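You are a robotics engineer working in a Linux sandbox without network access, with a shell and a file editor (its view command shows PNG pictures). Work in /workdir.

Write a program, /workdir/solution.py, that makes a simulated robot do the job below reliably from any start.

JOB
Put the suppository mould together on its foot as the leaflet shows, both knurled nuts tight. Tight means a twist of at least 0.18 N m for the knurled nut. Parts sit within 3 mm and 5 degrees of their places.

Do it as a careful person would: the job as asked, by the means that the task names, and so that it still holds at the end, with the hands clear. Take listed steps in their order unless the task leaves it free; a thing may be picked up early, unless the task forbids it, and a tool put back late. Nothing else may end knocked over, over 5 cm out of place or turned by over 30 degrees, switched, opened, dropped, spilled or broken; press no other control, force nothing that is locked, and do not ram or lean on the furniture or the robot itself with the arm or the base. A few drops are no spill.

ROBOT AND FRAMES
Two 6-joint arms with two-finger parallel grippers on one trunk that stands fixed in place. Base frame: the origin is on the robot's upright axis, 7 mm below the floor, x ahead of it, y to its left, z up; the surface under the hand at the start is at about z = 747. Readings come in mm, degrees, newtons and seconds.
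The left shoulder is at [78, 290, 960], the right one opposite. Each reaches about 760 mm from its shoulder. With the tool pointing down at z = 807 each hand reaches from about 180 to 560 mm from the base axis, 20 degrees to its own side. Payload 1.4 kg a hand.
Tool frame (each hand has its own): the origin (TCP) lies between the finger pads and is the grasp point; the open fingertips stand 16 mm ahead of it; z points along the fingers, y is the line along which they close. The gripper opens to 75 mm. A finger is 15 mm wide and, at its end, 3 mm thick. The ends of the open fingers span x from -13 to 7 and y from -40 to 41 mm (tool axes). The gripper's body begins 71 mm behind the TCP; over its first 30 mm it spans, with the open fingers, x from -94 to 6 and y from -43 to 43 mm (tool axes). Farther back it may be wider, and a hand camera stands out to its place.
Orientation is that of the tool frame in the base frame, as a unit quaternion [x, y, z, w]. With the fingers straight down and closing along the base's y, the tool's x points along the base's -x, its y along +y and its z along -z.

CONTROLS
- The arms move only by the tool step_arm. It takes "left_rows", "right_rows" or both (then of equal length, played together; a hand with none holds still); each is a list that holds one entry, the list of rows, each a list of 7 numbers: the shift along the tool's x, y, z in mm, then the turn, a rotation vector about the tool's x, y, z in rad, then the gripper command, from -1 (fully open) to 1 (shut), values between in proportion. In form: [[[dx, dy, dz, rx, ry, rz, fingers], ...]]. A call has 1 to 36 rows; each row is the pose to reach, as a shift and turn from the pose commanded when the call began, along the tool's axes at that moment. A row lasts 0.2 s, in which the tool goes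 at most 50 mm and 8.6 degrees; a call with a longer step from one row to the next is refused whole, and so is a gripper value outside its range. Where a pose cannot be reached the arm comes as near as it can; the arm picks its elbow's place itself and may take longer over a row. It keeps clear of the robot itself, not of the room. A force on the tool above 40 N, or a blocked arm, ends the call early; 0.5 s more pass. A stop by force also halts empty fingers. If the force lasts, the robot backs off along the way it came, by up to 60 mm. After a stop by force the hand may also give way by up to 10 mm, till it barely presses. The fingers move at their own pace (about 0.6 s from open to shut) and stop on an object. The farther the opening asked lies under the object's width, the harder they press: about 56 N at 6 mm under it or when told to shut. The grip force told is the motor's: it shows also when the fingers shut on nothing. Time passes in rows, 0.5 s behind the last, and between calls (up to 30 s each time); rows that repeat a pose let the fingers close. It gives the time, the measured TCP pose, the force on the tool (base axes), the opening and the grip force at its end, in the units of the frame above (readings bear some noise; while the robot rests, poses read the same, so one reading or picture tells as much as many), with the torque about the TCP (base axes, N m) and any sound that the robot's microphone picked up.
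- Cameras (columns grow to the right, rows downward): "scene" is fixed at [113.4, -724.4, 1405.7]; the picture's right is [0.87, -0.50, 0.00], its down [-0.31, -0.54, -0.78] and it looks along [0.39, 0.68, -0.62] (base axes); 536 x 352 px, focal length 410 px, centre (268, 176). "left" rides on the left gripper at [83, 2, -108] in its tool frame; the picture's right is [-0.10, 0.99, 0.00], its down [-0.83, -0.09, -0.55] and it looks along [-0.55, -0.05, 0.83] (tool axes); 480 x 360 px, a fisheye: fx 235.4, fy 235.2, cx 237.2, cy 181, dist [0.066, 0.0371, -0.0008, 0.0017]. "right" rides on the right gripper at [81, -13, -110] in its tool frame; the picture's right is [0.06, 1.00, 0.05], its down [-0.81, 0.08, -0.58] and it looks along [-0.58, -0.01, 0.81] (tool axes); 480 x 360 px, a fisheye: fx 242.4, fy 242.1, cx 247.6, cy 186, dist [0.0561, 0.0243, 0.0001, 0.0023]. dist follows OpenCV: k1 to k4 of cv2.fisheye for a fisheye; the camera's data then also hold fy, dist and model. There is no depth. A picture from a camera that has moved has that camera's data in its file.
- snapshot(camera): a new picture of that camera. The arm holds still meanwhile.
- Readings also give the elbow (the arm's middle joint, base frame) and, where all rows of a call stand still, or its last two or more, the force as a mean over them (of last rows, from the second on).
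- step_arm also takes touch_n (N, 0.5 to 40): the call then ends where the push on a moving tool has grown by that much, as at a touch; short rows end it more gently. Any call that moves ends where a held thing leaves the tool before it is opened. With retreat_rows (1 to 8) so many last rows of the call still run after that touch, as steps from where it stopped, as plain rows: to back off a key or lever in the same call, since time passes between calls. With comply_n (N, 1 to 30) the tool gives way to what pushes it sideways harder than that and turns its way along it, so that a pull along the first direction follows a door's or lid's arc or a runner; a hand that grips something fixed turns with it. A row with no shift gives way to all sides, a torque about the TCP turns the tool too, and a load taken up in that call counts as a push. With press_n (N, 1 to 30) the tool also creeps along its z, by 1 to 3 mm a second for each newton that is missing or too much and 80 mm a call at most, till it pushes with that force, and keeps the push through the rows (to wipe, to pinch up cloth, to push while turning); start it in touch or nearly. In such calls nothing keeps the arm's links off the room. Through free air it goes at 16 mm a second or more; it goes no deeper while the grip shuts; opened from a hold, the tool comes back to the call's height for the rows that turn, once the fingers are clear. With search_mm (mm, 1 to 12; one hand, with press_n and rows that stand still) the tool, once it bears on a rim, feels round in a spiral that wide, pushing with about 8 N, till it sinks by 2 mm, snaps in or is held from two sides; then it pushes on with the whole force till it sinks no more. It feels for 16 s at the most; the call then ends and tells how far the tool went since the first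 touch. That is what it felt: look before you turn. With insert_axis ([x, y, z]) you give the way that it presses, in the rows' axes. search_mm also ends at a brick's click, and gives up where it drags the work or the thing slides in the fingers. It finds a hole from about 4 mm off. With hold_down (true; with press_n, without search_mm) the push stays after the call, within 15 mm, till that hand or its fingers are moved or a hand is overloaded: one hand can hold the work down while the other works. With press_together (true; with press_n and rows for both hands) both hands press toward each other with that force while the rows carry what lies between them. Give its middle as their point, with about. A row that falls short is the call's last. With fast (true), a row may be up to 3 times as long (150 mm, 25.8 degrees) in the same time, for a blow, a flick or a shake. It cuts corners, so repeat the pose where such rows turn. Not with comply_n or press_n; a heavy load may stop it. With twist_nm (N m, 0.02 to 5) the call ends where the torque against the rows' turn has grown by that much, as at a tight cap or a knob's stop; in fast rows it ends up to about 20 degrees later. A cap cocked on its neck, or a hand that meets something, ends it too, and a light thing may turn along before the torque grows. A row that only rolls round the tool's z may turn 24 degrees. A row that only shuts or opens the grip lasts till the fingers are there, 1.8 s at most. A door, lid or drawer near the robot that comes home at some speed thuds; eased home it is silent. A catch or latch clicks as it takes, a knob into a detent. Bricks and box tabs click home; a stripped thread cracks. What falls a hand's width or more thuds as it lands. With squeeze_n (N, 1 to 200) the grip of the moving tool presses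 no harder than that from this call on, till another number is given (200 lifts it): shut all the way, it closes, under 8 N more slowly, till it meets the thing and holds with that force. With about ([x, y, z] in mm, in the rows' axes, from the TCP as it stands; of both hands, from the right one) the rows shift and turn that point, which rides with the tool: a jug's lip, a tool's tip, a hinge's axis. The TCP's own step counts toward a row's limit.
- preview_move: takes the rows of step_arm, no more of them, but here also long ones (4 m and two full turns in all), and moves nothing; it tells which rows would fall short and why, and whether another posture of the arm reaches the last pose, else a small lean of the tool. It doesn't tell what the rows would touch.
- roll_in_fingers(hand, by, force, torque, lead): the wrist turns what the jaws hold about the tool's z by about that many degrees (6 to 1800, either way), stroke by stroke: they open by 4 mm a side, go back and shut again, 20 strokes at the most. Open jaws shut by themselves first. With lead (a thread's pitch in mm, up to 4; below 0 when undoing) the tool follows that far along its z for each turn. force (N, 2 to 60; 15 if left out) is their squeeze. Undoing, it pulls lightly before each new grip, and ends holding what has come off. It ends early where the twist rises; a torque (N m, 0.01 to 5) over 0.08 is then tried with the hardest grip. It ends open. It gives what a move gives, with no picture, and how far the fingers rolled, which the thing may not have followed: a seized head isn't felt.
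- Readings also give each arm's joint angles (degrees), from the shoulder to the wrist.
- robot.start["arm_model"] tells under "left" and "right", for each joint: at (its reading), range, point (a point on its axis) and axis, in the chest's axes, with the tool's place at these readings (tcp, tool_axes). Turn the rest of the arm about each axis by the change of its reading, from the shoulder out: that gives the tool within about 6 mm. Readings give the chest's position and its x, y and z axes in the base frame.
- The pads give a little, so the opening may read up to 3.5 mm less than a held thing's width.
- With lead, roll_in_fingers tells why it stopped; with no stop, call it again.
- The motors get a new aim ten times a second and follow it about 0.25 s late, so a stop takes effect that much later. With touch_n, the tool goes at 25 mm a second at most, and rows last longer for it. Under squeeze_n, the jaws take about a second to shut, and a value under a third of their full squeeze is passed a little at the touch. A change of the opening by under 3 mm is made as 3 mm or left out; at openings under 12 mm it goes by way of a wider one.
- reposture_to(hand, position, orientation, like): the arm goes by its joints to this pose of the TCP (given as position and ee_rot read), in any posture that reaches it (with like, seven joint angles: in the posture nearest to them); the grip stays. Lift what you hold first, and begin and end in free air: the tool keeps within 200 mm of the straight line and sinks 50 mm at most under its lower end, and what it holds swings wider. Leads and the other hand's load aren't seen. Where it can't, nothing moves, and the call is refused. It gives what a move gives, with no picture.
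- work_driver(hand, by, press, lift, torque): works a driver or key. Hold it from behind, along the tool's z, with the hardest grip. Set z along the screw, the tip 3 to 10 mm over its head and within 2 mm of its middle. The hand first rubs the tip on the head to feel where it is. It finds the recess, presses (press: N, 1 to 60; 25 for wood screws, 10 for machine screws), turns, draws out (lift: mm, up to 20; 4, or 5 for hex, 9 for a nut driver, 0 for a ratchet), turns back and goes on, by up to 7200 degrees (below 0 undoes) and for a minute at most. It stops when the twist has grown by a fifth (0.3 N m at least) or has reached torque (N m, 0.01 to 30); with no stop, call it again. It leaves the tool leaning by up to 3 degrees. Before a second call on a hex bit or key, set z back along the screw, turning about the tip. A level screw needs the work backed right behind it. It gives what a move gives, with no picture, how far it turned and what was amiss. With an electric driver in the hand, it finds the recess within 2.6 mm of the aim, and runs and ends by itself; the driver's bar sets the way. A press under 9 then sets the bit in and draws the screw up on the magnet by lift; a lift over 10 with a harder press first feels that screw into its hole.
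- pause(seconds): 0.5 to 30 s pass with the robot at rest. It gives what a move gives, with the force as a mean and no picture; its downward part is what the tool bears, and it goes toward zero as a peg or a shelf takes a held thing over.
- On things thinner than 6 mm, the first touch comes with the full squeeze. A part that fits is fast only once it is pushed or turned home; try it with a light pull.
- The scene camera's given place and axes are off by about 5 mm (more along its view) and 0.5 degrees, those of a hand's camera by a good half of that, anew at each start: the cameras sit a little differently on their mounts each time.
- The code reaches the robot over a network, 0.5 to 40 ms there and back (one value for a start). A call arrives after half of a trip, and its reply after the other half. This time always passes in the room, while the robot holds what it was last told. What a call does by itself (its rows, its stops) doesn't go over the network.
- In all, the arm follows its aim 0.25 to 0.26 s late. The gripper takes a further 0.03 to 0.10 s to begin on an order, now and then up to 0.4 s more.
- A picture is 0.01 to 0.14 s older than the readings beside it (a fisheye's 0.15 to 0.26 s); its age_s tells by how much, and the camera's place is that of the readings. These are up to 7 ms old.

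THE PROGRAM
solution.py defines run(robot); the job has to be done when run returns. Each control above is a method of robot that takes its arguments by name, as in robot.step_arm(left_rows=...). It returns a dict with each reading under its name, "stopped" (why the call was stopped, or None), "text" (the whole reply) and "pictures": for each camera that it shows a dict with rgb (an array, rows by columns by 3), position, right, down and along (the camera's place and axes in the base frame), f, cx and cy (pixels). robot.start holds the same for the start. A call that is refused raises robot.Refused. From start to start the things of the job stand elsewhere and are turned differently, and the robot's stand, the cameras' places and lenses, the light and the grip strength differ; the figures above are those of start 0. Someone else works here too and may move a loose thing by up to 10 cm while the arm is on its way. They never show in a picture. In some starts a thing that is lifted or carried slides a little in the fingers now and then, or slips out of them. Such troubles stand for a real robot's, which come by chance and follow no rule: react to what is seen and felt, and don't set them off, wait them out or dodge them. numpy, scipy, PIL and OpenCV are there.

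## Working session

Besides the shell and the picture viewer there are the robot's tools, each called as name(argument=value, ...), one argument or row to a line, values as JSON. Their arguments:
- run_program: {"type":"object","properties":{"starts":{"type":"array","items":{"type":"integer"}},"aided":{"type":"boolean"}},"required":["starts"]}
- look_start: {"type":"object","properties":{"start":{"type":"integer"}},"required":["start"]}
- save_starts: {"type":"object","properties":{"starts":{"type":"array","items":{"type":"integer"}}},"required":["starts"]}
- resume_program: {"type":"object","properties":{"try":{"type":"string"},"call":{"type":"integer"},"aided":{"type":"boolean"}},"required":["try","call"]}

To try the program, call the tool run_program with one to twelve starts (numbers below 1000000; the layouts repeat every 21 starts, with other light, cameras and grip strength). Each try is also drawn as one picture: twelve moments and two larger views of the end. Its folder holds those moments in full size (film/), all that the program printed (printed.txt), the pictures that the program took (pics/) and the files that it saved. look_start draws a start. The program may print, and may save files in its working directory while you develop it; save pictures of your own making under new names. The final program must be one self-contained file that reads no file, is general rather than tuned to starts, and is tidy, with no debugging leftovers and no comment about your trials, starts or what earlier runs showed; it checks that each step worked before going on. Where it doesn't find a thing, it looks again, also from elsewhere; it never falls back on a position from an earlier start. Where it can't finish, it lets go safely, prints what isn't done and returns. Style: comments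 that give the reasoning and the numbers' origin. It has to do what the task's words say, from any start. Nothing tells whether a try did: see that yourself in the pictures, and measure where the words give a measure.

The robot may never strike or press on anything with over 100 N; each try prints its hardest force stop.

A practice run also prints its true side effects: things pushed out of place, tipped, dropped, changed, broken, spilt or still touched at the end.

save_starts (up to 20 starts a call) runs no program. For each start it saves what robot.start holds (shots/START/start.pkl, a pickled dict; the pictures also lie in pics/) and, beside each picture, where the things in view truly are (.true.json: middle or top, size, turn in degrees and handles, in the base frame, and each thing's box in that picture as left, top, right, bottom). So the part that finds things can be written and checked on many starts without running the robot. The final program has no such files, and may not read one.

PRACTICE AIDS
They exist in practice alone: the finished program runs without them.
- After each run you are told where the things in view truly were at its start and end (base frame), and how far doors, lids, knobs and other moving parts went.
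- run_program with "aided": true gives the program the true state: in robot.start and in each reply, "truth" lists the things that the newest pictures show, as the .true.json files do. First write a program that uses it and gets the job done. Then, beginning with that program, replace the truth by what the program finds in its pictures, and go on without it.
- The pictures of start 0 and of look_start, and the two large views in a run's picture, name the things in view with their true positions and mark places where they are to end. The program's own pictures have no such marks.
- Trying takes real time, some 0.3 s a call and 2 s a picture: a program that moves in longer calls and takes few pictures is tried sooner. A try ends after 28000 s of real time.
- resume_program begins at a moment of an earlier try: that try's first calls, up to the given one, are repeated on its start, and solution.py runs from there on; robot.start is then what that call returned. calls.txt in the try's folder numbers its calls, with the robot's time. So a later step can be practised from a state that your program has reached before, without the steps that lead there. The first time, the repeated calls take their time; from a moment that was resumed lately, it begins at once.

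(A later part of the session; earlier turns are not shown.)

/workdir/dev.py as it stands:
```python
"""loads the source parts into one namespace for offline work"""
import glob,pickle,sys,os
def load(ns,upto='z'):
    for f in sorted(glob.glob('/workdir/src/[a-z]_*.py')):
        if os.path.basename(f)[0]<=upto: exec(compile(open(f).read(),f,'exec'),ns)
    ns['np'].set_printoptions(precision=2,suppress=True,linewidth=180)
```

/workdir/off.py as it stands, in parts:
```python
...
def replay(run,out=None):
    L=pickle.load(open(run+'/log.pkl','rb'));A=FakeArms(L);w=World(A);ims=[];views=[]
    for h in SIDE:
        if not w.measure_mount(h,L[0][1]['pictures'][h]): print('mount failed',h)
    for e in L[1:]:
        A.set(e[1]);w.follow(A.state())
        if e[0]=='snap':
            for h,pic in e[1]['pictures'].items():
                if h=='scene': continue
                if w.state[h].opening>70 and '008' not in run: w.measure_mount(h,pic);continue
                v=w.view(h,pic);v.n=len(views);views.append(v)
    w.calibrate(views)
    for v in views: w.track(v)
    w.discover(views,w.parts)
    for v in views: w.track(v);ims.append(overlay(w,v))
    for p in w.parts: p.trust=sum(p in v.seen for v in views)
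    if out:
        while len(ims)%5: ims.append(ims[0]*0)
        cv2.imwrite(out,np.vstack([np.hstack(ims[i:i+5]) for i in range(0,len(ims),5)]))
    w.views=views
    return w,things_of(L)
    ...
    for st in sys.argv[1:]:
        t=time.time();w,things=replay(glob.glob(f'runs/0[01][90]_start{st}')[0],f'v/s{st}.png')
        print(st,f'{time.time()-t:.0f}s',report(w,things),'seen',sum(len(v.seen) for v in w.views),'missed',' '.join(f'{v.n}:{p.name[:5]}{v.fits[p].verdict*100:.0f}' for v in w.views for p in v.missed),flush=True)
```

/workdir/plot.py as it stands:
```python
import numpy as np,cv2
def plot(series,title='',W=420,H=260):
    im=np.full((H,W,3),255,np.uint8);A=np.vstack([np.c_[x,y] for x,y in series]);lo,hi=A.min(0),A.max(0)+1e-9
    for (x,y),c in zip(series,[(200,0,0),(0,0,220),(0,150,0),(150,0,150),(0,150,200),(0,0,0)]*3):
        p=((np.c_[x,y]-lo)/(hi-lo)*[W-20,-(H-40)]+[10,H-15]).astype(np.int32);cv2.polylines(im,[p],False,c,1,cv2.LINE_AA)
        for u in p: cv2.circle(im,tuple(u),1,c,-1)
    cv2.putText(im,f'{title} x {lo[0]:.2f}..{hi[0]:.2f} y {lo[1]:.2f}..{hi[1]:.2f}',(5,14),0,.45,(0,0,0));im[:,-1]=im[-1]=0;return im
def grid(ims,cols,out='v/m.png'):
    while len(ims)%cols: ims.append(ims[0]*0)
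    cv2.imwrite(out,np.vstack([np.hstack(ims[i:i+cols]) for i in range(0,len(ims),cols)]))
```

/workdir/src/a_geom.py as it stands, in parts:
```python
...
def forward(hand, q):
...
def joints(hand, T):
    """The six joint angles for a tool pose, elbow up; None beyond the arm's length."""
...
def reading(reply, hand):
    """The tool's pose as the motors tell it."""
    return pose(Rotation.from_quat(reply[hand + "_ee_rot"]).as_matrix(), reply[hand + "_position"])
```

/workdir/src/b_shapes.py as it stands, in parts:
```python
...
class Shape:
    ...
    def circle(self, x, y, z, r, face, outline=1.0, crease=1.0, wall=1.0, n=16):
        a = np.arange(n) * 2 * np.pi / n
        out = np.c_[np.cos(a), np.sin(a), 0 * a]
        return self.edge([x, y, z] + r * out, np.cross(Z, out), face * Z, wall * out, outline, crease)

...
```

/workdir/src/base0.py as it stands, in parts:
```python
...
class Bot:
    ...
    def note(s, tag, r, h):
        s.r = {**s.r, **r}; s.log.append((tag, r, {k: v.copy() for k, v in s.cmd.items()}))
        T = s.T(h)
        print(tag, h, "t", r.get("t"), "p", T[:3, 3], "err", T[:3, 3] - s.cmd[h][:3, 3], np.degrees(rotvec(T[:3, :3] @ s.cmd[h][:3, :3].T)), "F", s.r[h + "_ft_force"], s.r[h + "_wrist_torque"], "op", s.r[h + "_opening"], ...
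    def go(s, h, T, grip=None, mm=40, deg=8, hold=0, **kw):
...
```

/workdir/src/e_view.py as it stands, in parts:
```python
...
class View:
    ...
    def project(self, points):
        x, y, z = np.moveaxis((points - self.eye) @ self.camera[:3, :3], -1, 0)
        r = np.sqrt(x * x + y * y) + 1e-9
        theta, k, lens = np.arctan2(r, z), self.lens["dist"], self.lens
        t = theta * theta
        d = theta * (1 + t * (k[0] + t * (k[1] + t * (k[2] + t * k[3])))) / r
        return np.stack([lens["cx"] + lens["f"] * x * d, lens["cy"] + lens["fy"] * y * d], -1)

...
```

run_program(
  starts=[7,9],
  aided=true,
)

```text
start 7: the program ran to its end; ended at 449 s after 116 calls; force stops 0; side effects: none; picture: runs/012_start7/film.png
truly, at the start (base frame, mm): tip plate middle [428.0, -321.0, 755.0], turned -167.0 degrees; barrel plate middle [402.0, 257.0, 757.0], turned -103.0 degrees; pouring frame middle [569.0, 304.0, 753.0], turned 122.0 degrees; guide pin middle [315.0, -61.0, 754.0], turned -46.0 degrees; guide pin middle [527.0, 225.0, 754.0], turned -134.0 degrees; dust lid middle [427.0, -246.0, 760.0], turned 169.0 degrees; knurled nut middle [601.0, -238.0, 762.0], turned 93.0 degrees; knurled nut middle [459.0, -101.0, 762.0], turned 151.0 degrees; pin block middle [495.0, 85.0, 770.0], turned -111.0 degrees; mould foot middle [569.0, 5.0, 781.0], turned -107.0 degrees
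truly, at the end (base frame, mm): tip plate middle [428.0, -321.0, 755.0], turned -167.0 degrees; barrel plate middle [402.0, 257.0, 757.0], turned -103.0 degrees; pouring frame middle [569.0, 304.0, 753.0], turned 122.0 degrees; guide pin middle [315.0, -61.0, 754.0], turned -46.0 degrees; guide pin middle [527.0, 225.0, 754.0], turned -134.0 degrees; dust lid middle [427.0, -246.0, 760.0], turned 169.0 degrees; knurled nut middle [601.0, -238.0, 762.0], turned 93.0 degrees; knurled nut middle [459.0, -101.0, 762.0], turned 151.0 degrees; mould foot middle [569.0, 5.0, 781.0], turned -107.0 degrees; pin block middle [495.0, 85.0, 770.0], turned -111.0 degrees; leaflet middle [777.0, -34.0, 871.0], turned -101.0 degrees; wash bottle middle [725.0, -492.0, 852.0], turned -123.0 degrees
plain [-0.08 -0.32  0.27 -0.02  0.02 -0.1 ] [0.17 0.36 0.33 0.24 0.22 0.27 1.55 1.32 2.62]
runup [-0.32 -0.75 -0.39 -0.27 -0.38 -0.44] [0.09 0.21 0.26 0.23 0.12 0.14 1.22 0.7  0.89]
runfast [-0.2  -1.2   0.01 -0.55 -0.28 -0.2 ] [0.11 0.24 0.71 0.38 0.13 0.17 2.26 0.71 2.06]
sh2 [-0.02  0.2   0.14 -0.06 -0.06 -0.09] [0.06 0.11 0.19 0.14 0.09 0.09 0.69 0.5  0.79]
sh4 [-0.03  0.23  0.03 -0.03  0.01 -0.04] [0.05 0.16 0.21 0.14 0.07 0.12 0.48 0.39 0.68]
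sh2l [-0.03  0.17  0.11 -0.02 -0.01 -0.02] [0.04 0.13 0.2  0.12 0.06 0.13 0.59 0.26 0.67]
sh3l [-0.    0.25  0.15 -0.1   0.01  0.05] [0.06 0.08 0.09 0.09 0.07 0.11 0.56 0.32 0.52]
sh4l [-0.    0.2   0.12 -0.05 -0.02  0.04] [0.07 0.1  0.17 0.15 0.09 0.08 0.4  0.63 0.71]

start 9: the program ran to its end; ended at 453 s after 116 calls; force stops 0; side effects: none; picture: runs/012_start9/film.png
truly, at the start (base frame, mm): tip plate middle [431.0, -291.0, 747.0], turned -161.0 degrees; barrel plate middle [513.0, 179.0, 749.0], turned -25.0 degrees; pouring frame middle [566.0, 315.0, 745.0], turned -126.0 degrees; guide pin middle [444.0, -7.0, 746.0], turned -164.0 degrees; guide pin middle [334.0, 75.0, 746.0], turned 19.0 degrees; dust lid middle [595.0, -312.0, 753.0], turned 53.0 degrees; knurled nut middle [440.0, -121.0, 755.0], turned 177.0 degrees; knurled nut middle [382.0, -57.0, 755.0], turned -124.0 degrees; pin block middle [451.0, 67.0, 757.0], turned -102.0 degrees; mould foot middle [568.0, -68.0, 775.0], turned -105.0 degrees
truly, at the end (base frame, mm): tip plate middle [431.0, -291.0, 747.0], turned -161.0 degrees; barrel plate middle [513.0, 179.0, 749.0], turned -25.0 degrees; pouring frame middle [566.0, 315.0, 745.0], turned -126.0 degrees; guide pin middle [444.0, -7.0, 746.0], turned -164.0 degrees; guide pin middle [334.0, 75.0, 746.0], turned 19.0 degrees; dust lid middle [595.0, -312.0, 753.0], turned 53.0 degrees; knurled nut middle [440.0, -121.0, 755.0], turned 177.0 degrees; knurled nut middle [382.0, -57.0, 755.0], turned -124.0 degrees; mould foot middle [568.0, -68.0, 775.0], turned -105.0 degrees; pin block middle [451.0, 67.0, 757.0], turned -102.0 degrees; leaflet middle [803.0, -59.0, 879.0], turned -95.0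 degrees
plain [-0.1  -0.31  0.24  0.02 -0.09 -0.12] [0.19 0.38 0.25 0.22 0.22 0.24 1.39 1.4  2.68]
runup [-0.27 -0.81 -0.18 -0.34 -0.35 -0.41] [0.1  0.25 0.24 0.24 0.11 0.11 0.68 0.71 1.  ]
runfast [-0.2  -1.05 -0.16 -0.36 -0.3  -0.36] [0.13 0.3  0.47 0.27 0.09 0.18 1.31 1.04 1.36]
sh2 [ 0.    0.08  0.2  -0.07 -0.06 -0.06] [0.05 0.12 0.12 0.09 0.09 0.1  0.48 0.33 0.8 ]
sh4 [ 0.02  0.2   0.07 -0.07 -0.02 -0.03] [0.07 0.1  0.17 0.18 0.12 0.05 0.53 0.46 0.95]
sh2l [ 0.01  0.11  0.15 -0.05 -0.01 -0.06] [0.06 0.14 0.22 0.18 0.06 0.12 0.5  0.33 0.78]
sh3l [ 0.01  0.27  0.03  0.01 -0.02  0.04] [0.06 0.1  0.14 0.11 0.06 0.11 0.45 0.39 0.56]
sh4l [-0.    0.23  0.07 -0.06 -0.05  0.01] [0.07 0.14 0.17 0.17 0.08 0.06 0.47 0.35 0.8 ]
```

```bash
cd /workdir
cat > t9.py <<'EOF'
from off import *
def jac(h,q):
    T=forward(h,q);return np.array([gap(forward(h,q+e*.01),T)*np.r_[[1e-3]*3,1,1,1]/np.radians(.01) for e in np.eye(6)]).T
for runs in (['runs/011_start7','runs/011_start9'],['runs/006_start0','runs/006_start21']):
  D=[];Tq=[]
  for r in runs:
    for e in pickle.load(open(r+'/log.pkl','rb')):
        if e[0]=='go' and not e[1]['stopped']:
            h='right';q=joints(h,reading(e[1],h));D.append(joints(h,e[2][h])-q);Tq.append(jac(h,q).T@np.r_[e[1].get(h+'_mean force',e[1][h+'_ft_force']),e[1][h+'_wrist_torque']])
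  D=np.radians(D);Tq=np.array(Tq)
  print(np.array([np.polyfit(D[:,j],Tq[:,j],1) for j in range(6)]).T,np.array([np.corrcoef(D[:,j],Tq[:,j])[0,1] for j in range(6)]))
ims=[]
for st in (15,3):
  w,th=replay(glob.glob(f'runs/0[01][90]_start{st}')[0])
  for i in (1,4,5,9):
    v=w.views[i];im=np.ascontiguousarray(v.lens['rgb'][...,::-1]);im=np.clip(im*1.6,0,255).astype(np.uint8)
    for z,c in ((890,(0,0,255)),(840,(0,255,255))):
        P=np.array([(150,y,z) for y in range(-420,421,10)]+[(x,y,z) for x in range(0,150,10) for y in(-420,420)],float)
        for u in v.project(P): cv2.circle(im,tuple(u.astype(int)),1,c,-1)
    ims.append(im[::-1,::-1])
from plot import grid;grid(ims,4)
EOF
export OMP_NUM_THREADS=1 OPENBLAS_NUM_THREADS=1; python3 t9.py
```

```text
[[-21.51  -2.74 -43.2   -9.84  -2.57  -1.99]
 [  0.01   0.06   0.06   0.04  -0.01   0.  ]] [-0.43 -0.12 -0.49 -0.11 -0.16 -0.24]
[[-62.7   -0.05  -7.48 -17.    -7.92  -4.88]
 [ -0.01   0.07   0.07   0.12  -0.     0.01]] [-0.73 -0.   -0.08 -0.18 -0.54 -0.21]
```

View /workdir/v/m.png

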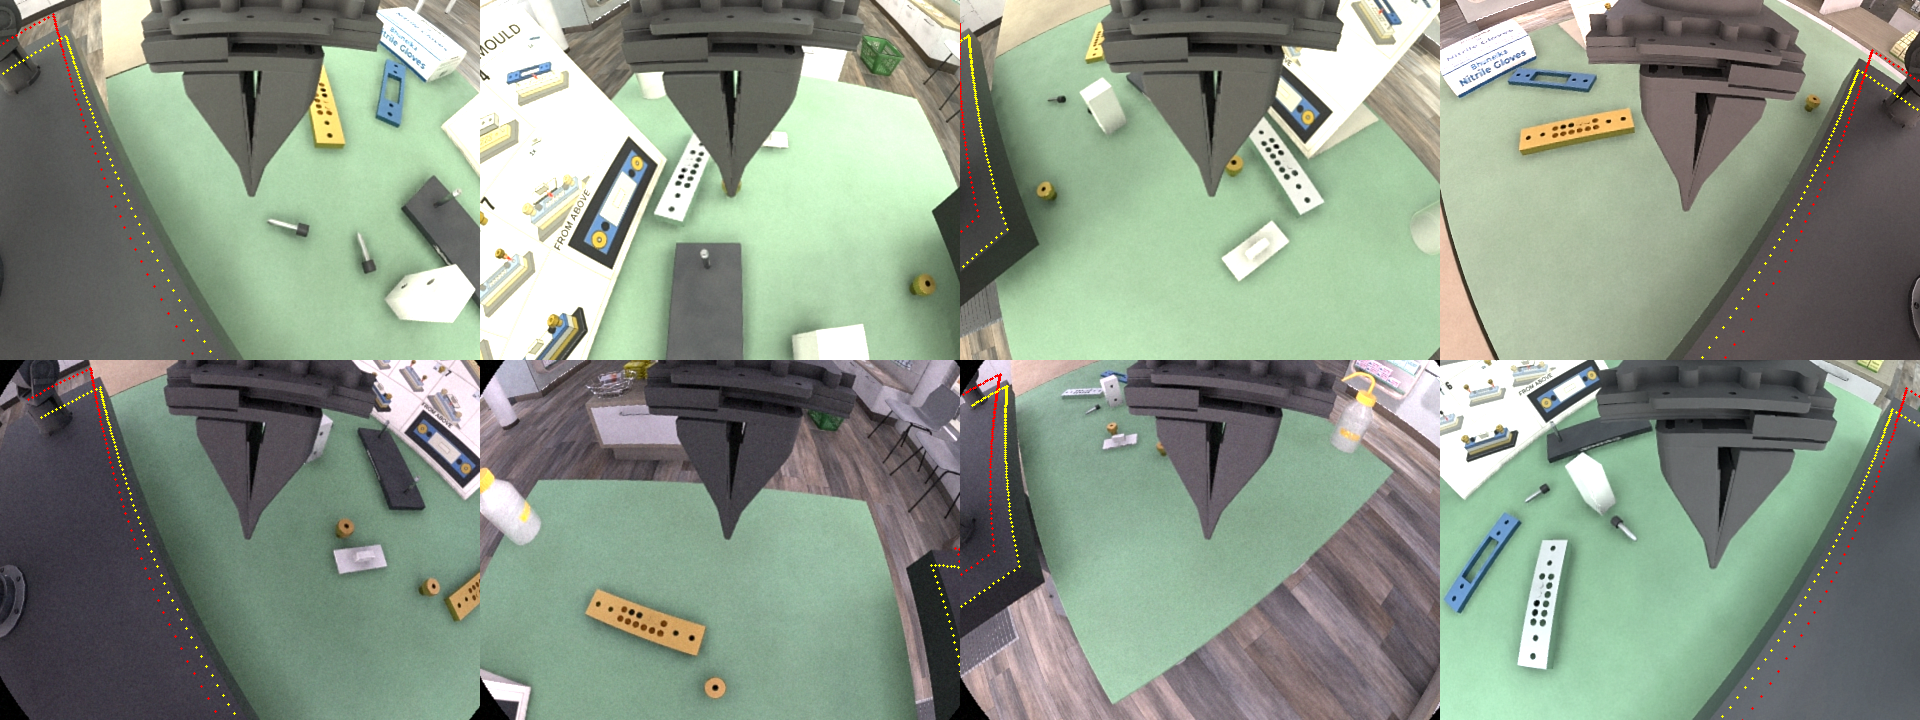

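```bash
cd /workdir && ls && wc -l src/*.py && cat src/a_geom.py src/b_shapes.py
```

```text
ba.py
crop.py
dev.py
fing.py
kin.py
mont.py
off.py
pics
plot.py
runs
shots
solution.py
src
start0
t0.py
t1.py
t2.py
t3.py
t4.py
t5.py
t6.py
t7.py
t8.py
t9.py
tab.py
v
  146 src/a_geom.py
  101 src/b_shapes.py
   94 src/base0.py
   88 src/c_parts.py
   48 src/d_hand.py
   36 src/e1.py
   18 src/e2.py
   11 src/e3.py
   23 src/e4.py
  228 src/e_view.py
  287 src/f_world.py
 1080 total
import functools
import heapq
import itertools
from types import SimpleNamespace

import cv2
import numpy as np
from scipy import ndimage
from scipy.linalg import block_diag
from scipy.spatial.transform import Rotation

# ----------------------------------------------------------------------------------------------
# Poses (4 x 4 matrices, mm and degrees) and the arms' kinematics
# ----------------------------------------------------------------------------------------------

X, Y, Z = np.eye(3)
DOWN = np.diag([-1.0, 1.0, -1.0])       # fingers straight down, closing along the base's y
SIDE = {"left": 1.0, "right": -1.0}


def rot(vector):
    return Rotation.from_rotvec(vector).as_matrix()


def rotvec(R):
    return Rotation.from_matrix(R).as_rotvec()


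def rx(deg):
    c, s = np.cos(np.radians(deg)), np.sin(np.radians(deg))
    return np.array([[1, 0, 0], [0, c, -s], [0, s, c]])


def ry(deg):
    c, s = np.cos(np.radians(deg)), np.sin(np.radians(deg))
    return np.array([[c, 0, s], [0, 1, 0], [-s, 0, c]])


def rz(deg):
    c, s = np.cos(np.radians(deg)), np.sin(np.radians(deg))
    return np.array([[c, -s, 0], [s, c, 0], [0, 0, 1]])


def pose(R=np.eye(3), p=(0, 0, 0)):
    T = np.eye(4)
    T[:3, :3], T[:3, 3] = R, p
    return T


def shift(v):
    return pose(p=v)


def inv(T):
    return pose(T[:3, :3].T, -T[:3, :3].T @ T[:3, 3])


def apply(T, points):
    return np.asarray(points, float) @ T[:3, :3].T + T[:3, 3]


def norm(v):
    return np.sqrt(np.sum(np.square(v), axis=-1))


def unit(v):
    return v / (norm(v)[..., None] + 1e-12)


def angle(R):
    return np.degrees(np.arccos(np.clip((np.trace(R[:3, :3]) - 1) / 2, -1, 1)))


def angle_between(a, b):
    return np.degrees(np.arccos(np.clip(unit(a) @ unit(b), -1, 1)))


def heading(v):
    return np.degrees(np.arctan2(v[1], v[0]))


def wrap(deg, period=360.0):
    return (deg + period / 2) % period - period / 2


def turned_about(R, point):
    """The motion that turns by R about a fixed point."""
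    return pose(R, point - R @ point)


def nudged(T, d):
    """T shifted by d[:3] and turned about its own origin by the rotation vector d[3:] (outer axes)."""
    return pose(rot(d[3:]) @ T[:3, :3], T[:3, 3] + d[:3])


def gap(T, U):
    """The d for which nudged(U, d) is T."""
    return np.r_[T[:3, 3] - U[:3, 3], rotvec(T[:3, :3] @ U[:3, :3].T)]


def aligned(a, b):
    """The smallest rotation that takes direction a to direction b."""
    return rot(unit(np.cross(a, b)) * np.radians(angle_between(a, b)))


# The links as robot.start["arm_model"] gives them. The last two axes meet, which makes the
# inverse kinematics closed-form. Angles here are those of the right arm; the left one is mirrored.
SHOULDER = {hand: np.array([60.0, 300.0 * side, 960.0]) for hand, side in SIDE.items()}
SHOULDER_OUT, UPPER_ARM, FOREARM, FOREARM_BEND, WRIST = 20.0, 264.0, 252.2, 103.76, 74.0
WRIST_TO_TCP = np.array([44.0, 0.0, 166.3])


def forward(hand, q):
    pitch = 90 - q[1] - q[2] - q[3]
    rises = np.radians([90 - q[1], FOREARM_BEND - q[1] - q[2], pitch])
    links = np.array([UPPER_ARM, FOREARM, WRIST])
    wrist = SHOULDER[hand] + rz(q[0]) @ [SHOULDER_OUT + links @ np.cos(rises), 0, links @ np.sin(rises)]
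    R = rz(q[0]) @ ry(-90 - pitch) @ DOWN @ rx(q[4] - 90) @ rz(q[5])
    return pose(R, wrist + R @ WRIST_TO_TCP)


def joints(hand, T):
    """The six joint angles for a tool pose, elbow up; None beyond the arm's length."""
    wrist = T[:3, 3] - T[:3, :3] @ WRIST_TO_TCP - SHOULDER[hand]
    swing = heading(wrist)
    x, _, z = (rz(-swing) @ T[:3, :3]).T
    pitch = np.arctan2(z[0], -z[2]) - np.pi / 2
    c, s = np.cos(pitch), np.sin(pitch)
    roll = np.arctan2(x[1] * (c * z[0] + s * z[2]) - z[1] * (c * x[0] + s * x[2]), s * x[0] - c * x[2])
    out, up = np.hypot(wrist[0], wrist[1]) - SHOULDER_OUT - WRIST * c, wrist[2] - WRIST * s
    span = np.hypot(out, up)
    cosine = (UPPER_ARM ** 2 + span ** 2 - FOREARM ** 2) / (2 * UPPER_ARM * span)
    if abs(cosine) > 1:
        return None
    rise = np.arctan2(up, out) + np.arccos(cosine)
    fall = np.arctan2(up - UPPER_ARM * np.sin(rise), out - UPPER_ARM * np.cos(rise))
    rise, fall, pitch, roll, side = np.degrees([rise, fall, pitch, roll, np.arcsin(min(max(z[1], -1), 1))])
    return np.array([swing, 90 - rise, FOREARM_BEND - 90 + rise - fall, 90 - FOREARM_BEND + fall - pitch,
                     90 - side, roll])


def reading(reply, hand):
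    """The tool's pose as the motors tell it."""
    return pose(Rotation.from_quat(reply[hand + "_ee_rot"]).as_matrix(), reply[hand + "_position"])


# ----------------------------------------------------------------------------------------------
# Shapes: solids that hide and obstruct, and the edges that a camera sees of them
# ----------------------------------------------------------------------------------------------

class Shape:
    """A thing as boxes and upright cylinders. Every edge sample has a point, a direction, the normals
    of the two faces that meet there, and a weight each as an outline and as a crease."""

    def __init__(self):
        self.boxes, self.cylinders, self.cones = [], [], []
        self.samples = np.zeros((0, 14))

    def edge(self, points, along, n1, n2, outline, crease):
        columns = [np.broadcast_to(np.asarray(v, float), points.shape) for v in (points, along, n1, n2)]
        if outline or crease:
            self.samples = np.vstack([self.samples, np.hstack(columns + [np.tile([outline, crease], (len(points), 1))])])
        return self

    def line(self, a, b, n1, n2, outline=1.0, crease=1.0, step=3.0):
        a, b = np.array(a, float), np.array(b, float)
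        n = max(2, int(norm(b - a) / step))
        return self.edge(a + np.outer((np.arange(n) + .5) / n, b - a), unit(b - a), n1, n2, outline, crease)

    def rectangle(self, hx, hy, z, face, outline=1.0, crease=1.0, wall=1.0):
        for s in (-1, 1):
            self.line((-hx, s * hy, z), (hx, s * hy, z), face * Z, wall * s * Y, outline, crease)
            self.line((s * hx, -hy, z), (s * hx, hy, z), face * Z, wall * s * X, outline, crease, step=2.0)
        return self

    def circle(self, x, y, z, r, face, outline=1.0, crease=1.0, wall=1.0, n=16):
        a = np.arange(n) * 2 * np.pi / n
        out = np.c_[np.cos(a), np.sin(a), 0 * a]
        return self.edge([x, y, z] + r * out, np.cross(Z, out), face * Z, wall * out, outline, crease)

    def box(self, hx, hy, z0, z1, top=(1.0, 1.0), bottom=(1.0, 0.0), upright=1.0):
        self.boxes.append((hx, hy, z0, z1))
        for sx, sy in itertools.product((-1, 1), repeat=2):
            self.line((sx * hx, sy * hy, z0), (sx * hx, sy * hy, z1), sx * X, sy * Y, upright, 0.0)
        return self.rectangle(hx, hy, z1, 1, *top).rectangle(hx, hy, z0, -1, *bottom)

    def cylinder(self, x, z0, z1, r0, r1=None, weight=1.0):
        r1 = r0 if r1 is None else r1
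        self.cylinders.append((x, z0, z1, min(r0, r1)))
        n = max(2, int((z1 - z0) / 1.5))
        for t in (np.arange(n) + .5) / n:
            self.cones.append((x, z0 + t * (z1 - z0), r0 + t * (r1 - r0), (r1 - r0) / (z1 - z0), weight))
        return self

    def hull(self):
        """Points along the solids' upper and lower rims, at most 12 mm apart."""
        points = [(x + r * np.cos(a), r * np.sin(a), z) for x, z0, z1, r in self.cylinders
                  for z in (z0, z1) for a in np.arange(8) * np.pi / 4]
        for hx, hy, z0, z1 in self.boxes:
            xs, ys = (np.linspace(-h, h, 2 + int(h / 6)) for h in (hx, hy))
            points += [(x, y, z) for x in xs for y in ys for z in (z0, z1) if abs(x) == hx or abs(y) == hy]
        return np.array(points)

    def edges(self, eye):
        """Points, directions and weights of the edges as seen from eye; weight 0 where they face away."""
        S = self.samples
        sight = eye - S[:, :3]
        faces = (np.sum(sight * S[:, 6:9], 1) > 0).astype(int) + (np.sum(sight * S[:, 9:12], 1) > 0)
        points, along, weights = [S[:, :3]], [S[:, 3:6]], [(faces == 1) * S[:, 12] + (faces == 2) * S[:, 13]]
        if self.cones:
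            x, z, r, slope, weight = np.array(self.cones).T
            towards = np.arctan2(eye[1], eye[0] - x)
            cosine = (r + slope * (eye[2] - z)) / (np.hypot(eye[0] - x, eye[1]) + 1e-9)
            for s in (-1, 1):
                a = towards + s * np.arccos(np.clip(cosine, -1, 1))
                out = np.c_[np.cos(a), np.sin(a), 0 * a]
                points.append(np.c_[x, 0 * x, z] + r[:, None] * out)
                along.append(unit(Z + slope[:, None] * out))
                weights.append(weight * (abs(cosine) < .9))
        return np.vstack(points), np.vstack(along), np.concatenate(weights)

    def hides(self, eye, points, grow):
        """Whether the solids, grown by so many mm, lie between eye and each point."""
        d = points - eye
        d = np.where(abs(d) < 1e-9, 1e-9, d)
        hidden = np.zeros(len(points), bool)
        for hx, hy, z0, z1 in self.boxes:
            a, b = (np.array([-hx, -hy, z0]) - grow - eye) / d, (np.array([hx, hy, z1]) + grow - eye) / d
            hidden |= np.maximum(np.minimum(a, b).max(1), 0) < np.minimum(np.maximum(a, b).min(1), 1)
        for x, z0, z1, r in self.cylinders:
            e = eye[:2] - [x, 0]
            dd = np.sum(d[:, :2] ** 2, 1)
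            mid = -(d[:, :2] @ e) / dd
            half = np.sqrt(np.maximum(mid ** 2 - (e @ e - (r + grow) ** 2) / dd, 0))
            a, b = (z0 - grow - eye[2]) / d[:, 2], (z1 + grow - eye[2]) / d[:, 2]
            enter, leave = np.maximum(mid - half, np.minimum(a, b)), np.minimum(mid + half, np.maximum(a, b))
            hidden |= np.maximum(enter, 0) < np.minimum(leave, 1)
        return hidden



    def distance(self, points):
        """How far each point lies outside the solids; negative inside."""
        beyond = [abs(points - (z0 + z1) / 2 * Z) - [hx, hy, (z1 - z0) / 2] for hx, hy, z0, z1 in self.boxes]
        beyond += [np.stack([np.hypot(points[..., 0] - x, points[..., 1]) - r, abs(points[..., 2] - (z0 + z1) / 2) - (z1 - z0) / 2], -1)
                   for x, z0, z1, r in self.cylinders]
        return np.min([norm(np.maximum(d, 0)) + np.minimum(d.max(-1), 0) for d in beyond], 0)
```

```bash
cd /workdir && cat src/c_parts.py src/d_hand.py
```

```text
# The kit at its nominal size, measured in close pictures. At a given start all of it is larger or
# smaller by one common factor, which is estimated along with the poses.
STUD_X, PIN_X = 78.0, 54.0              # the holes' distances from a plate's middle
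FOOT_TOP, STUD_TOP = 16.8, 67.6
PLATES = {"tip plate": 14.0, "barrel plate": 18.0, "pouring frame": 10.0}   # thickness, in the leaflet's order
STACK_TOP = FOOT_TOP + sum(PLATES.values())
PIN_SHAFT, PIN_LENGTH = 38.0, 51.5
NUT_HUB, NUT_HEIGHT = 16.8, 29.0
LID_PLUG, LID_HEIGHT = 6.0, 26.0


def resting(shape, R):
    """The pose in which a shape, turned by R, stands on the plane z = 0."""
    return pose(R, -Z * (shape.hull() @ R[2]).min())


class Kind:
    """A sort of part: its shape, points of known colour, and the ways in which it can lie (the usual one first)."""

    def __init__(self, name, shape, probes, ways, count=1):
        self.name, self.shape, self.count = name, shape, count
        self.probes = {colour: np.array(list(points), float) for colour, points in probes.items()}
        self.ways = [way if way.shape == (4, 4) else resting(shape, way) for way in ways]
        self.hull = shape.hull()
        self.middle = (self.hull.min(0) + self.hull.max(0)) / 2 * Z
        self.round = not shape.boxes

    def period(self, way):
        """After what turn about the vertical it looks the same again when it lies that way."""
        if self.round:
            return 1 if abs(way[2, 2]) > .9 else 360
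        return 180


def plate_kind(name, colour, sides):
    """sides: how well the lower edges show; the polished walls mirror the mat."""
    top = PLATES[name]
    shape = Shape().box(92, 21.95, 0, top, bottom=(sides, 0.0), upright=sides)
    for s in (-1, 1):
        shape.circle(s * STUD_X, 0, top, 4.5, 1, wall=-1).circle(s * PIN_X, 0, top, 4.3, 1, wall=-1)
    if name == "pouring frame":
        shape.rectangle(42.25, 15.25, top, 1, wall=-1)
    return Kind(name, shape, {colour: itertools.product((-85, -45, 0, 45, 85), (-18, 18), [top])}, [np.eye(3)])


def foot_kind():
    shape = Shape().box(109.5, 42.1, 3.3, FOOT_TOP - .3, top=(1.0, 0.0))
    for x in (-STUD_X, STUD_X):
        shape.cylinder(x, FOOT_TOP, 56, 3.95, weight=.5).cylinder(x, 56, 66, 3.9)
        shape.circle(x, 0, STUD_TOP, 2.8, 1, crease=.5, n=12)
    return Kind("foot", shape, {"dark": itertools.product((-100, -40, 40, 100), (-33, 0, 33), [12])}, [np.eye(4)])


def pin_kind():
    """The origin is at the tip, z runs to the head."""
    shape = Shape().cylinder(0, PIN_SHAFT, PIN_LENGTH, 7.85).cylinder(0, 7, PIN_SHAFT, 3.4, weight=.4)
    shape.cylinder(0, 0, 7, 1.6, 3.4, weight=.4).circle(0, 0, 0, 1.6, -1, .5, 0.0, n=8)
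    shape.circle(0, 0, PIN_LENGTH, 7.6, 1, crease=0.0, n=24).circle(0, 0, PIN_SHAFT, 7.7, -1, crease=0.0, n=24)
    probes = {"dark": [(3, 0, 42), (-3, 0, 47), (0, 4, 45), (0, -4, 45)], "metal": [(0, 0, z) for z in (8, 15, 22)]}
    return Kind("guide pin", shape, probes, [pose(ry(83.2), 3.4 * Z), ry(180)], count=2)


def nut_kind():
    shape = Shape().cylinder(0, 0, NUT_HUB, 8.55, weight=.6).cylinder(0, NUT_HUB, NUT_HEIGHT - 1, 14.15, weight=.6)
    shape.circle(0, 0, NUT_HEIGHT, 13.0, 1, n=32).circle(0, 0, NUT_HEIGHT, 4.3, 1, wall=-1)
    shape.circle(0, 0, NUT_HUB, 14.1, -1, .6, 0.0, n=32).circle(0, 0, 0, 8.55, -1, .6, 0.0)
    probes = {"brass": [(10, 0, 26), (-10, 0, 26), (0, 10, 26), (0, -10, 26), (5, 0, 3), (-5, 0, 3)]}
    return Kind("nut", shape, probes, [np.eye(3), ry(90), ry(71.5), ry(180)], count=2)


def lid_kind():
    shape = Shape().box(43.8, 18.85, LID_PLUG, 9, top=(1.0, 1.0), bottom=(0.0, 0.0), upright=0.0)
    shape.box(15.1, 5.45, 9, LID_HEIGHT, top=(.3, 0.0), bottom=(0.0, 0.0), upright=.3)
    return Kind("lid", shape, {"light": itertools.product((-39, 0, 39), (-14, 14), [9])}, [np.eye(4)])


def block_kind():
    """The block that the pins are kept in. It is no part of the mould, only something to keep clear of."""
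    shape = Shape().box(45, 22.5, 0, 34, top=(1.0, .3), bottom=(1.0, .3))
    probes = {"bare": itertools.product((-40, 40), (-18, 18), (5, 29)), "light": [(0, 0, 34), (45, 0, 17), (0, 22, 17)]}
    return Kind("pin block", shape, probes, [np.eye(3), rx(90), ry(-90)])


KINDS = {kind.name: kind for kind in (
    foot_kind(), plate_kind("tip plate", "brass", .2), plate_kind("barrel plate", "light", 0.0),
    plate_kind("pouring frame", "blue", .3), block_kind(), lid_kind(), nut_kind(), pin_kind())}




# ----------------------------------------------------------------------------------------------
# The hand's own shape, in the tool frame
# ----------------------------------------------------------------------------------------------

# Sections of a finger from its outline in the hand cameras: z, thickness, x of the back edge.
FINGER = np.array([[15.4, 2.8, -2], [9.6, 3.73, -9.5], [1.6, 5.21, -16.8], [-8.4, 6.78, -23.2], [-18.4, 10.03, -29.8],
                   [-33.4, 16.39, -40.1], [-48.4, 22.62, -51], [-59.4, 24.25, -60]])
FINGER_FRONT, FINGERTIP = 6.6, np.array([2.6, 0.0, 15.4])
FULLY_OPEN = 75.0


def block_points(xs, ys, zs):
    return np.array(list(itertools.product(*(np.linspace(a, b, 2 + int((b - a) / 25)) for a, b in (xs, ys, zs)))))


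HAND_BODY = [block_points((-94, 7), (-50, 50), (-100, -64)), block_points((-80, -8), (-36, 36), (-240, -100))]
HAND_CAMERA = [block_points((62, 102), (-30, 30), (-135, -95)), block_points((-10, 70), (-15, 15), (-160, -115))]


def finger_hulls(opening):
    """Point sets whose convex hulls make up the two fingers."""
    return [np.array([(x, side * (opening / 2 + y), z) for z, thick, back in FINGER[i:i + 2]
                      for x, y in ((FINGER_FRONT, 0), (FINGER_FRONT, thick), (back, 0), (back, thick * .7))])
            for side in (-1, 1) for i in range(len(FINGER) - 1)]


class FingerOutline:
    """The fingers' edges as their own camera sees them, in the manner of a Shape."""

    def __init__(self, opening):
        self.shape = Shape()
        z, thick, back = FINGER[1:].T
        for side in (-1, 1):
            lines = [np.c_[FINGER_FRONT + 0 * z, side * (opening / 2 + thick), z]]
            if opening > 40:
                lines.append(np.c_[back, side * opening / 2 + 0 * z, z][:-2])
            for line in lines:
                for a, b in zip(line, line[1:]):
                    self.shape.line(a, b, X, X, step=2.0)
            self.shape.edge((FINGERTIP + side * (opening / 2 + 1.2) * Y)[None], Y, X, X, 4.0, 4.0)

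    def edges(self, eye):
        return self.shape.samples[:, :3], self.shape.samples[:, 3:6], self.shape.samples[:, 12]

    def hides(self, eye, points, grow):
        return np.zeros(len(points), bool)
```

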